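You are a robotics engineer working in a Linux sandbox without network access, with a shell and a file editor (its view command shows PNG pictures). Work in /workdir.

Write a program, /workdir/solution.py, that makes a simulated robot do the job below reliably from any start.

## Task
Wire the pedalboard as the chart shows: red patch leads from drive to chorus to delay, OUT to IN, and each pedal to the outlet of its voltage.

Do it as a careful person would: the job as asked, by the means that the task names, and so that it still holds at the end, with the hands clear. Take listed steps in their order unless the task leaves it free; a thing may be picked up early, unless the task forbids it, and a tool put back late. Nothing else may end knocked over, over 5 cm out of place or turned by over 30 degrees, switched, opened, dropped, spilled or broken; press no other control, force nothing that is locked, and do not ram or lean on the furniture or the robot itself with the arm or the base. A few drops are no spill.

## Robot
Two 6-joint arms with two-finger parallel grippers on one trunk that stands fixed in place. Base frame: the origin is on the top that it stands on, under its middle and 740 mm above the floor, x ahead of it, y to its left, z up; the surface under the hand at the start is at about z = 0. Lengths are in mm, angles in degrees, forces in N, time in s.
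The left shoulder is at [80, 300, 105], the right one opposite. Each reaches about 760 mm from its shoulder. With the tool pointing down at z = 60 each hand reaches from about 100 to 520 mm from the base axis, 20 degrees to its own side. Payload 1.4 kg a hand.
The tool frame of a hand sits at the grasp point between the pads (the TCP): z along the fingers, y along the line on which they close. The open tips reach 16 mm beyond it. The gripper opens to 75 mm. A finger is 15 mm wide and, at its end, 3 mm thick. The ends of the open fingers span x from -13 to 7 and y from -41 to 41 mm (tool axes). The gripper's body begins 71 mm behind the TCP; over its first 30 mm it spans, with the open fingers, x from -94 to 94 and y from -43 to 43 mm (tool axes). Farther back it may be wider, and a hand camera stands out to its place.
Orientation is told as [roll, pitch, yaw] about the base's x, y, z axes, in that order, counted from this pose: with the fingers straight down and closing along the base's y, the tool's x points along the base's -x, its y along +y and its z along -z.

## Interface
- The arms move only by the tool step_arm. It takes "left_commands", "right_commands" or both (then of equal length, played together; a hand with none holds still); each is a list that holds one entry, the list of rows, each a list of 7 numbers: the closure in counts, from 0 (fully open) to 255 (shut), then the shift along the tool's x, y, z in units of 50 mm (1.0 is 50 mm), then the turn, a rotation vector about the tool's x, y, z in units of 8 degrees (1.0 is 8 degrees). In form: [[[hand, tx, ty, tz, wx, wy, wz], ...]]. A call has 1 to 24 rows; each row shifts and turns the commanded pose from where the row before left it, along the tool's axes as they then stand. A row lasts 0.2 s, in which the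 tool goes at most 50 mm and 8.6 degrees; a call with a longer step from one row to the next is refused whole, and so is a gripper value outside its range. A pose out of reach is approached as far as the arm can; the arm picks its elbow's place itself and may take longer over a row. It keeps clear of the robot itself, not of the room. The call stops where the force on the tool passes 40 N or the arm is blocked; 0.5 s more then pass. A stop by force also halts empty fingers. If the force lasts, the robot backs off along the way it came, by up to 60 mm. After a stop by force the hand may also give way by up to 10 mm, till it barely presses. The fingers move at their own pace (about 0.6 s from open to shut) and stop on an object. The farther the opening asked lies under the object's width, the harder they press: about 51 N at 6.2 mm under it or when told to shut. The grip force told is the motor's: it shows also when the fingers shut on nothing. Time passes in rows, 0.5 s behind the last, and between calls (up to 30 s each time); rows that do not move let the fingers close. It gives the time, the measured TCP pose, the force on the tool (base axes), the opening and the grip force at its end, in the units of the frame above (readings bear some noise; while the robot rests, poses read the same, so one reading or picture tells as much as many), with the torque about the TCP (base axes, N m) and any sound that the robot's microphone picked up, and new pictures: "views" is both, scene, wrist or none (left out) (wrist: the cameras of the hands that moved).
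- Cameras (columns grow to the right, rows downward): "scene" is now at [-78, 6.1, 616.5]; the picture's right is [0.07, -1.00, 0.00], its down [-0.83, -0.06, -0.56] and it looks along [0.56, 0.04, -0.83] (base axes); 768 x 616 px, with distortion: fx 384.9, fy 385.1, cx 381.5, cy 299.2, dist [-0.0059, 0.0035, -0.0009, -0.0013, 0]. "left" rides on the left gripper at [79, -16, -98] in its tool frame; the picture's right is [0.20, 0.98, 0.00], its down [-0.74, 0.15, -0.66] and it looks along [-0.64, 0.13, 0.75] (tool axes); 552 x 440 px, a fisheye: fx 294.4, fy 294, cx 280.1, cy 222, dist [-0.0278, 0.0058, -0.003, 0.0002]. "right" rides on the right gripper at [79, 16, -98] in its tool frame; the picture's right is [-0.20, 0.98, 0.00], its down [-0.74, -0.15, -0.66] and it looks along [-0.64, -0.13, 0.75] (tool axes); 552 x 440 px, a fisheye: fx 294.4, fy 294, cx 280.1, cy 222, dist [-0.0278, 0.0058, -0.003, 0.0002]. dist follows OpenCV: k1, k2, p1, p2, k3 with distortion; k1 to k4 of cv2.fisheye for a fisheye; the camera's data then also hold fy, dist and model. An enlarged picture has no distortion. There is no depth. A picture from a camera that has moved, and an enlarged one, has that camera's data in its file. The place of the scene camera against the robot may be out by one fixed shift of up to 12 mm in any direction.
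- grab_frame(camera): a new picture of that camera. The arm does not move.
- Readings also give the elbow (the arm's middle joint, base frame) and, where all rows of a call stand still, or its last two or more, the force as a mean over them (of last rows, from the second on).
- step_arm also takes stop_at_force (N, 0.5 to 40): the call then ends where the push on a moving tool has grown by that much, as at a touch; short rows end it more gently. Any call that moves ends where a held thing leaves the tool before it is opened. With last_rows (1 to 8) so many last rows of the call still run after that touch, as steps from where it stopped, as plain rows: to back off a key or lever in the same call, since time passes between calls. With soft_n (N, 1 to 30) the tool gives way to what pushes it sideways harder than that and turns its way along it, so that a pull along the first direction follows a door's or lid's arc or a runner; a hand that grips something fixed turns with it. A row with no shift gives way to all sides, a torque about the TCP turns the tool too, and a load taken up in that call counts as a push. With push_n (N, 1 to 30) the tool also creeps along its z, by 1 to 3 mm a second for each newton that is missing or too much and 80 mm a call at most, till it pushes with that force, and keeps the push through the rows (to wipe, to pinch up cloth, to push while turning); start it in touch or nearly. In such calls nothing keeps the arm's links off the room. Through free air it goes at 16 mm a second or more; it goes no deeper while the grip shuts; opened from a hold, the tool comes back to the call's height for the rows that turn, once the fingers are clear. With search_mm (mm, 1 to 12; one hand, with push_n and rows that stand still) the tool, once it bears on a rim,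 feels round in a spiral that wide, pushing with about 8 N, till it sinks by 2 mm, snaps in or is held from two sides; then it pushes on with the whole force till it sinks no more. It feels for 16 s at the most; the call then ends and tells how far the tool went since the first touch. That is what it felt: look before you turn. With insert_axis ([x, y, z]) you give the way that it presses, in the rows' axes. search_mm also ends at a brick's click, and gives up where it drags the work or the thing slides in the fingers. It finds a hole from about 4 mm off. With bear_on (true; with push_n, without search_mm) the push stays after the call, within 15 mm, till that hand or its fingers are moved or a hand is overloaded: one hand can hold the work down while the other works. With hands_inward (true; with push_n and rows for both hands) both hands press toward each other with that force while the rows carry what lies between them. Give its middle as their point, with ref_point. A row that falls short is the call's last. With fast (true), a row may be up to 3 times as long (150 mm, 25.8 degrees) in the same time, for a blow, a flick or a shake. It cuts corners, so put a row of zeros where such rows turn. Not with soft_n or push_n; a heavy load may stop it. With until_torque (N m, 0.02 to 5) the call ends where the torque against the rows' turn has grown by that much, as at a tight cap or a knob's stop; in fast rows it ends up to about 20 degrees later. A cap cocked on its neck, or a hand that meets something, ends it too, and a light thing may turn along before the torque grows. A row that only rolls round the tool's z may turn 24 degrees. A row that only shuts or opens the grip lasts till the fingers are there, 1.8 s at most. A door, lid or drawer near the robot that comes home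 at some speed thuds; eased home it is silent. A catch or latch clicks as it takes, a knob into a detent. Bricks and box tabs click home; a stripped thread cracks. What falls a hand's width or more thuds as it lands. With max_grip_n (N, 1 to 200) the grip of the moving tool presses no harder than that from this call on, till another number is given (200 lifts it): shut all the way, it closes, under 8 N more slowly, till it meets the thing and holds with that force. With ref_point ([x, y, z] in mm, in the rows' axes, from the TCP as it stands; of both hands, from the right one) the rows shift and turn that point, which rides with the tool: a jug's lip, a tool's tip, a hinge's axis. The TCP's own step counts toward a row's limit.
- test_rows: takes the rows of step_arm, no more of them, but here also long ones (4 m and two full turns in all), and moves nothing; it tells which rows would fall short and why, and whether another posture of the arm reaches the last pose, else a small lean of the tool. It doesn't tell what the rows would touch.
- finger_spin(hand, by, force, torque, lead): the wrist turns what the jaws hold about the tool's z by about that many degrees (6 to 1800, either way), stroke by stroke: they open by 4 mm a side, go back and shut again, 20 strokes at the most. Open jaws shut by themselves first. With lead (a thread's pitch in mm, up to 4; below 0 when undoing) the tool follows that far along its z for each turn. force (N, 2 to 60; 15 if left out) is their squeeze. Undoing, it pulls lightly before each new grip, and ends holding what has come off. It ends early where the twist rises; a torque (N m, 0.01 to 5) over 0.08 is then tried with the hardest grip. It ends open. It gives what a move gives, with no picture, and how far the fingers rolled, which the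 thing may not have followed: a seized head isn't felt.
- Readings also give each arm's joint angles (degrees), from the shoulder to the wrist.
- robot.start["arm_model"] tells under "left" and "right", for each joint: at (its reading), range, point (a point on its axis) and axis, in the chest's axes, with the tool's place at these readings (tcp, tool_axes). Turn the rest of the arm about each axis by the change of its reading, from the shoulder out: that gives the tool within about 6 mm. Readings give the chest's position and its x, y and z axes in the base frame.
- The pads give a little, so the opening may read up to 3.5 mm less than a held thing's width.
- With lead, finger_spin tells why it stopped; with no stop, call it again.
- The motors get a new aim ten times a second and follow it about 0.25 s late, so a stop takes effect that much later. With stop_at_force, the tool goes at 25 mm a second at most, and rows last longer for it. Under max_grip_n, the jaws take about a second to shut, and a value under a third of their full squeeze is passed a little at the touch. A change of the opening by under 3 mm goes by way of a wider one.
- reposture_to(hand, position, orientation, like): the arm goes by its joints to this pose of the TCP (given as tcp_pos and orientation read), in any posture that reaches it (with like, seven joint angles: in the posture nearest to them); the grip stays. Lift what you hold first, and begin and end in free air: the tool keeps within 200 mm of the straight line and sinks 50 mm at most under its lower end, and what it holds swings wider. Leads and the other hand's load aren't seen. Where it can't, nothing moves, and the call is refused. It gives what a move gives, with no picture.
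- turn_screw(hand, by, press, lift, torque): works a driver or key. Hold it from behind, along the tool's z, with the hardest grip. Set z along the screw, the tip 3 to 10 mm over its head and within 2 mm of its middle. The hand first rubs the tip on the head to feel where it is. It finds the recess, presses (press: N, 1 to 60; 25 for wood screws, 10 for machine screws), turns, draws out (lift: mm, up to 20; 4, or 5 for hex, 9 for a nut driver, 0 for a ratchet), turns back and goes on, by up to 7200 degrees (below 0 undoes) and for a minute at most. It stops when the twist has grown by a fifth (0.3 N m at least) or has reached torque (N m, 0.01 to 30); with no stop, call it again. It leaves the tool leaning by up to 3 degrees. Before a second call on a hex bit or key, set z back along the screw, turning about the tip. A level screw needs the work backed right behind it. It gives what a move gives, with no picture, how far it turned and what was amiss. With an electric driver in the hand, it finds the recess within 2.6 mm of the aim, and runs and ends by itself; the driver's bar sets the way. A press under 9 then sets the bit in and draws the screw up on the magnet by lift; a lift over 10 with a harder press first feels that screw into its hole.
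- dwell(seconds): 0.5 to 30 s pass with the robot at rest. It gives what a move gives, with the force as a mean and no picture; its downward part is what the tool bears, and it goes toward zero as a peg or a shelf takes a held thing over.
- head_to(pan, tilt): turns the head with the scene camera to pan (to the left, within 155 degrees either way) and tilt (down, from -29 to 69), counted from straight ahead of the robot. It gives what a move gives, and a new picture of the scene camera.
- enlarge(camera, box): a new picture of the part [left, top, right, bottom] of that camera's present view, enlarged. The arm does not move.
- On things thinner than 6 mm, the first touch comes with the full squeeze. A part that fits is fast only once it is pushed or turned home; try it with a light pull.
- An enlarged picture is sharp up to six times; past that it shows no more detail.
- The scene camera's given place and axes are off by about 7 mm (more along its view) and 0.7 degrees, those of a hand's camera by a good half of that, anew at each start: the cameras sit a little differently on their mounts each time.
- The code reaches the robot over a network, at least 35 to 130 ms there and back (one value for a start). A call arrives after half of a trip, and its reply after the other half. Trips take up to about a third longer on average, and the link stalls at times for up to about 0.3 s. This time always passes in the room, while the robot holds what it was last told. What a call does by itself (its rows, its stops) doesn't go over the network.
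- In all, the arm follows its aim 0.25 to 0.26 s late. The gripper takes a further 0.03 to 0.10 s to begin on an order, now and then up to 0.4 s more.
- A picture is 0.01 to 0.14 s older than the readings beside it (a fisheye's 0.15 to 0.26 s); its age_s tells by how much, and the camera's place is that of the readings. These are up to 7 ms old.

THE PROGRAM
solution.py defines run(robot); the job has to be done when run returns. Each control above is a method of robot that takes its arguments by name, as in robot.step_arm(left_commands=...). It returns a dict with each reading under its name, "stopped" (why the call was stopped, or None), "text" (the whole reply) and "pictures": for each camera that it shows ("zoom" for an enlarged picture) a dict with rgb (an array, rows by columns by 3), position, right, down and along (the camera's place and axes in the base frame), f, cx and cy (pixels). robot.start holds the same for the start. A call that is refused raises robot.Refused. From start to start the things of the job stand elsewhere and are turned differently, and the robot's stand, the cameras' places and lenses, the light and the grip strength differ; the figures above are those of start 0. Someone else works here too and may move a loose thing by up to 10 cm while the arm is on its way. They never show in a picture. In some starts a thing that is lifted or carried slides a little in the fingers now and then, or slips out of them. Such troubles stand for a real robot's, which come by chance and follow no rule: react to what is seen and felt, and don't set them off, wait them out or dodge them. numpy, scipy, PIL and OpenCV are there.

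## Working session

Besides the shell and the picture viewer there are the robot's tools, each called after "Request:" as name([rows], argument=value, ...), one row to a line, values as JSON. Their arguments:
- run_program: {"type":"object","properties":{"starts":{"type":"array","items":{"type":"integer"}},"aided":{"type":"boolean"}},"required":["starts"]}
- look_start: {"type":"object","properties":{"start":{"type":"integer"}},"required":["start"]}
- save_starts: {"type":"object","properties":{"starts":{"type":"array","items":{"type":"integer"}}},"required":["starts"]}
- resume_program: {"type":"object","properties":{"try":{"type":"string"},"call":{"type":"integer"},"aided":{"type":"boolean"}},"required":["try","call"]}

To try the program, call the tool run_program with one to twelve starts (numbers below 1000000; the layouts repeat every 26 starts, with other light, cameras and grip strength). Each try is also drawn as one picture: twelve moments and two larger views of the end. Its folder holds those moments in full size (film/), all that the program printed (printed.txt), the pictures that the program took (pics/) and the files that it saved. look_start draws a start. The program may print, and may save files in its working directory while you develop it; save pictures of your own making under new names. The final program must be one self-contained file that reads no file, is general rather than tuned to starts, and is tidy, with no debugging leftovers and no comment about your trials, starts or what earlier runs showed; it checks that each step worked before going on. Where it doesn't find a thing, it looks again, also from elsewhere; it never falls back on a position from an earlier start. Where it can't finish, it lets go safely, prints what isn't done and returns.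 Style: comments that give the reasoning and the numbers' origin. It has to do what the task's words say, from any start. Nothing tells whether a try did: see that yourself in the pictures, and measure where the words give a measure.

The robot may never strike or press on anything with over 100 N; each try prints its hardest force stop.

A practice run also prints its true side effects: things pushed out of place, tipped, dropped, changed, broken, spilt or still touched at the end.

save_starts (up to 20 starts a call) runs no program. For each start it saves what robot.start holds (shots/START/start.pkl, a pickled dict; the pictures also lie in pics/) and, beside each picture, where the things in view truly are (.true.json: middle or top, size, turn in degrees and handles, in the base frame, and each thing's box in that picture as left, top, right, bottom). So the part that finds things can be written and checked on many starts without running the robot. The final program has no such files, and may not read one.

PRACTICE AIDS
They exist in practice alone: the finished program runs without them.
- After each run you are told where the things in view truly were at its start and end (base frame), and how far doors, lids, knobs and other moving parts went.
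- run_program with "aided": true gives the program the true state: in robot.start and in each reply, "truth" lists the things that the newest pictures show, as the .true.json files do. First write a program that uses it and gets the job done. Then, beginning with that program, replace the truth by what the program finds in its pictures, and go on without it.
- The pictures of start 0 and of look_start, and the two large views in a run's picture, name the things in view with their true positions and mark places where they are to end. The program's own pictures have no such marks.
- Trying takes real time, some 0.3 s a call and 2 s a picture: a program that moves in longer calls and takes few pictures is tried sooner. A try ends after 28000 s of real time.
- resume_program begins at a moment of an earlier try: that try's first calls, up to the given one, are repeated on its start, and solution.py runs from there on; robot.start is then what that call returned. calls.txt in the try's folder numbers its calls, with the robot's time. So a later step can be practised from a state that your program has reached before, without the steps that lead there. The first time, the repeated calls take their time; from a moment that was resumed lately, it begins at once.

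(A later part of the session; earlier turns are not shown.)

Request:
run_program(starts=[388,389])

```text
start 388: the program ran to its end; ended at 670 s after 631 calls; force stops 0; side effects: none; picture: runs/048_start388/film.png
truly, at the start (base frame, mm): red patch lead middle [261.0, 323.0, 3.0]; patch plug middle [254.0, 218.0, 7.0], turned -61.0 degrees; patch plug middle [215.0, 229.0, 7.0], turned -69.0 degrees; red patch lead middle [320.0, 280.0, 3.0]; patch plug middle [338.0, 177.0, 7.0], turned -47.0 degrees; patch plug middle [298.0, 178.0, 7.0], turned -55.0 degrees; black power lead middle [321.0, -52.0, 3.0]; black power plug middle [320.0, 100.0, 5.0], turned -10.0 degrees; black power plug middle [360.0, 92.0, 5.0], turned -10.0 degrees; black power lead middle [217.0, -120.0, 2.0]; black power plug middle [276.0, 18.0, 6.0], turned -21.0 degrees; black power plug middle [314.0, -4.0, 6.0], turned -170.0 degrees; black power lead middle [423.0, -189.0, 14.0]; black power plug middle [562.0, -227.0, 5.0], turned -99.0 degrees; black power plug middle [550.0, -271.0, 5.0], turned -115.0 degrees; pedalboard middle [460.0, 60.0, 40.0], turned -89.0 degrees
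truly, at the end (base frame, mm): red patch lead middle [281.0, 184.0, 26.0]; patch plug middle [381.0, 215.0, 40.0], turned -89.0 degrees; patch plug middle [382.0, 158.0, 40.0], turned 86.0 degrees; red patch lead middle [282.0, 69.0, 25.0]; patch plug middle [383.0, 98.0, 40.0], turned -88.0 degrees; patch plug middle [384.0, 40.0, 40.0], turned 86.0 degrees; black power lead middle [280.0, 47.0, 27.0]; black power plug middle [380.0, -154.0, 40.0], turned -87.0 degrees; black power plug middle [375.0, 245.0, 40.0], turned -87.0 degrees; black power lead middle [253.0, 18.0, 18.0]; black power plug middle [379.0, -82.0, 40.0], turned -84.0 degrees; black power plug middle [376.0, 127.0, 40.0], turned -78.0 degrees; black power lead middle [243.0, -65.0, 24.0]; black power plug middle [378.0, 9.0, 40.0], turned 82.0 degrees; black power plug middle [379.0, -119.0, 40.0], turned -89.0 degrees; pedalboard middle [460.0, 60.0, 40.0], turned -89.0 degrees

start 389: the program ran to its end; ended at 706 s after 655 calls; force stops 0; side effects: none; picture: runs/048_start389/film.png
truly, at the start (base frame, mm): red patch lead middle [236.0, 230.0, 3.0]; patch plug middle [237.0, 126.0, 7.0], turned -56.0 degrees; patch plug middle [198.0, 133.0, 7.0], turned -64.0 degrees; red patch lead middle [298.0, 306.0, 3.0]; patch plug middle [347.0, 213.0, 7.0], turned -30.0 degrees; patch plug middle [308.0, 202.0, 7.0], turned -37.0 degrees; black power lead middle [288.0, -26.0, 2.0]; black power plug middle [289.0, 113.0, 6.0], turned 19.0 degrees; black power plug middle [328.0, 121.0, 6.0], turned 19.0 degrees; black power lead middle [339.0, -162.0, 2.0]; black power plug middle [321.0, -13.0, 6.0], turned 9.0 degrees; black power plug middle [361.0,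 -13.0, 6.0], turned 10.0 degrees; black power lead middle [252.0, -344.0, 2.0]; black power plug middle [400.0, -312.0, 6.0], turned -78.0 degrees; black power plug middle [403.0, -352.0, 6.0], turned -75.0 degrees; pedalboard middle [460.0, -6.0, 40.0], turned -90.0 degrees
truly, at the end (base frame, mm): red patch lead middle [283.0, 0.0, 25.0]; patch plug middle [383.0, 31.0, 40.0], turned -89.0 degrees; patch plug middle [384.0, -27.0, 40.0], turned 87.0 degrees; red patch lead middle [281.0, 118.0, 27.0]; patch plug middle [382.0, 149.0, 40.0], turned -88.0 degrees; patch plug middle [383.0, 91.0, 40.0], turned 81.0 degrees; black power lead middle [255.0, -49.0, 17.0]; black power plug middle [378.0, -149.0, 40.0], turned -81.0 degrees; black power plug middle [377.0, 61.0, 40.0], turned 86.0 degrees; black power lead middle [281.0, -21.0, 27.0]; black power plug middle [379.0, -221.0, 40.0], turned -86.0 degrees; black power plug middle [376.0, 179.0, 40.0], turned -89.0 degrees; black power lead middle [243.0, -134.0, 18.0]; black power plug middle [379.0, -185.0, 40.0], turned -93.0 degrees; black power plug middle [378.0, -57.0, 40.0], turned -101.0 degrees; pedalboard middle [460.0, -6.0, 40.0], turned -90.0 degrees
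```

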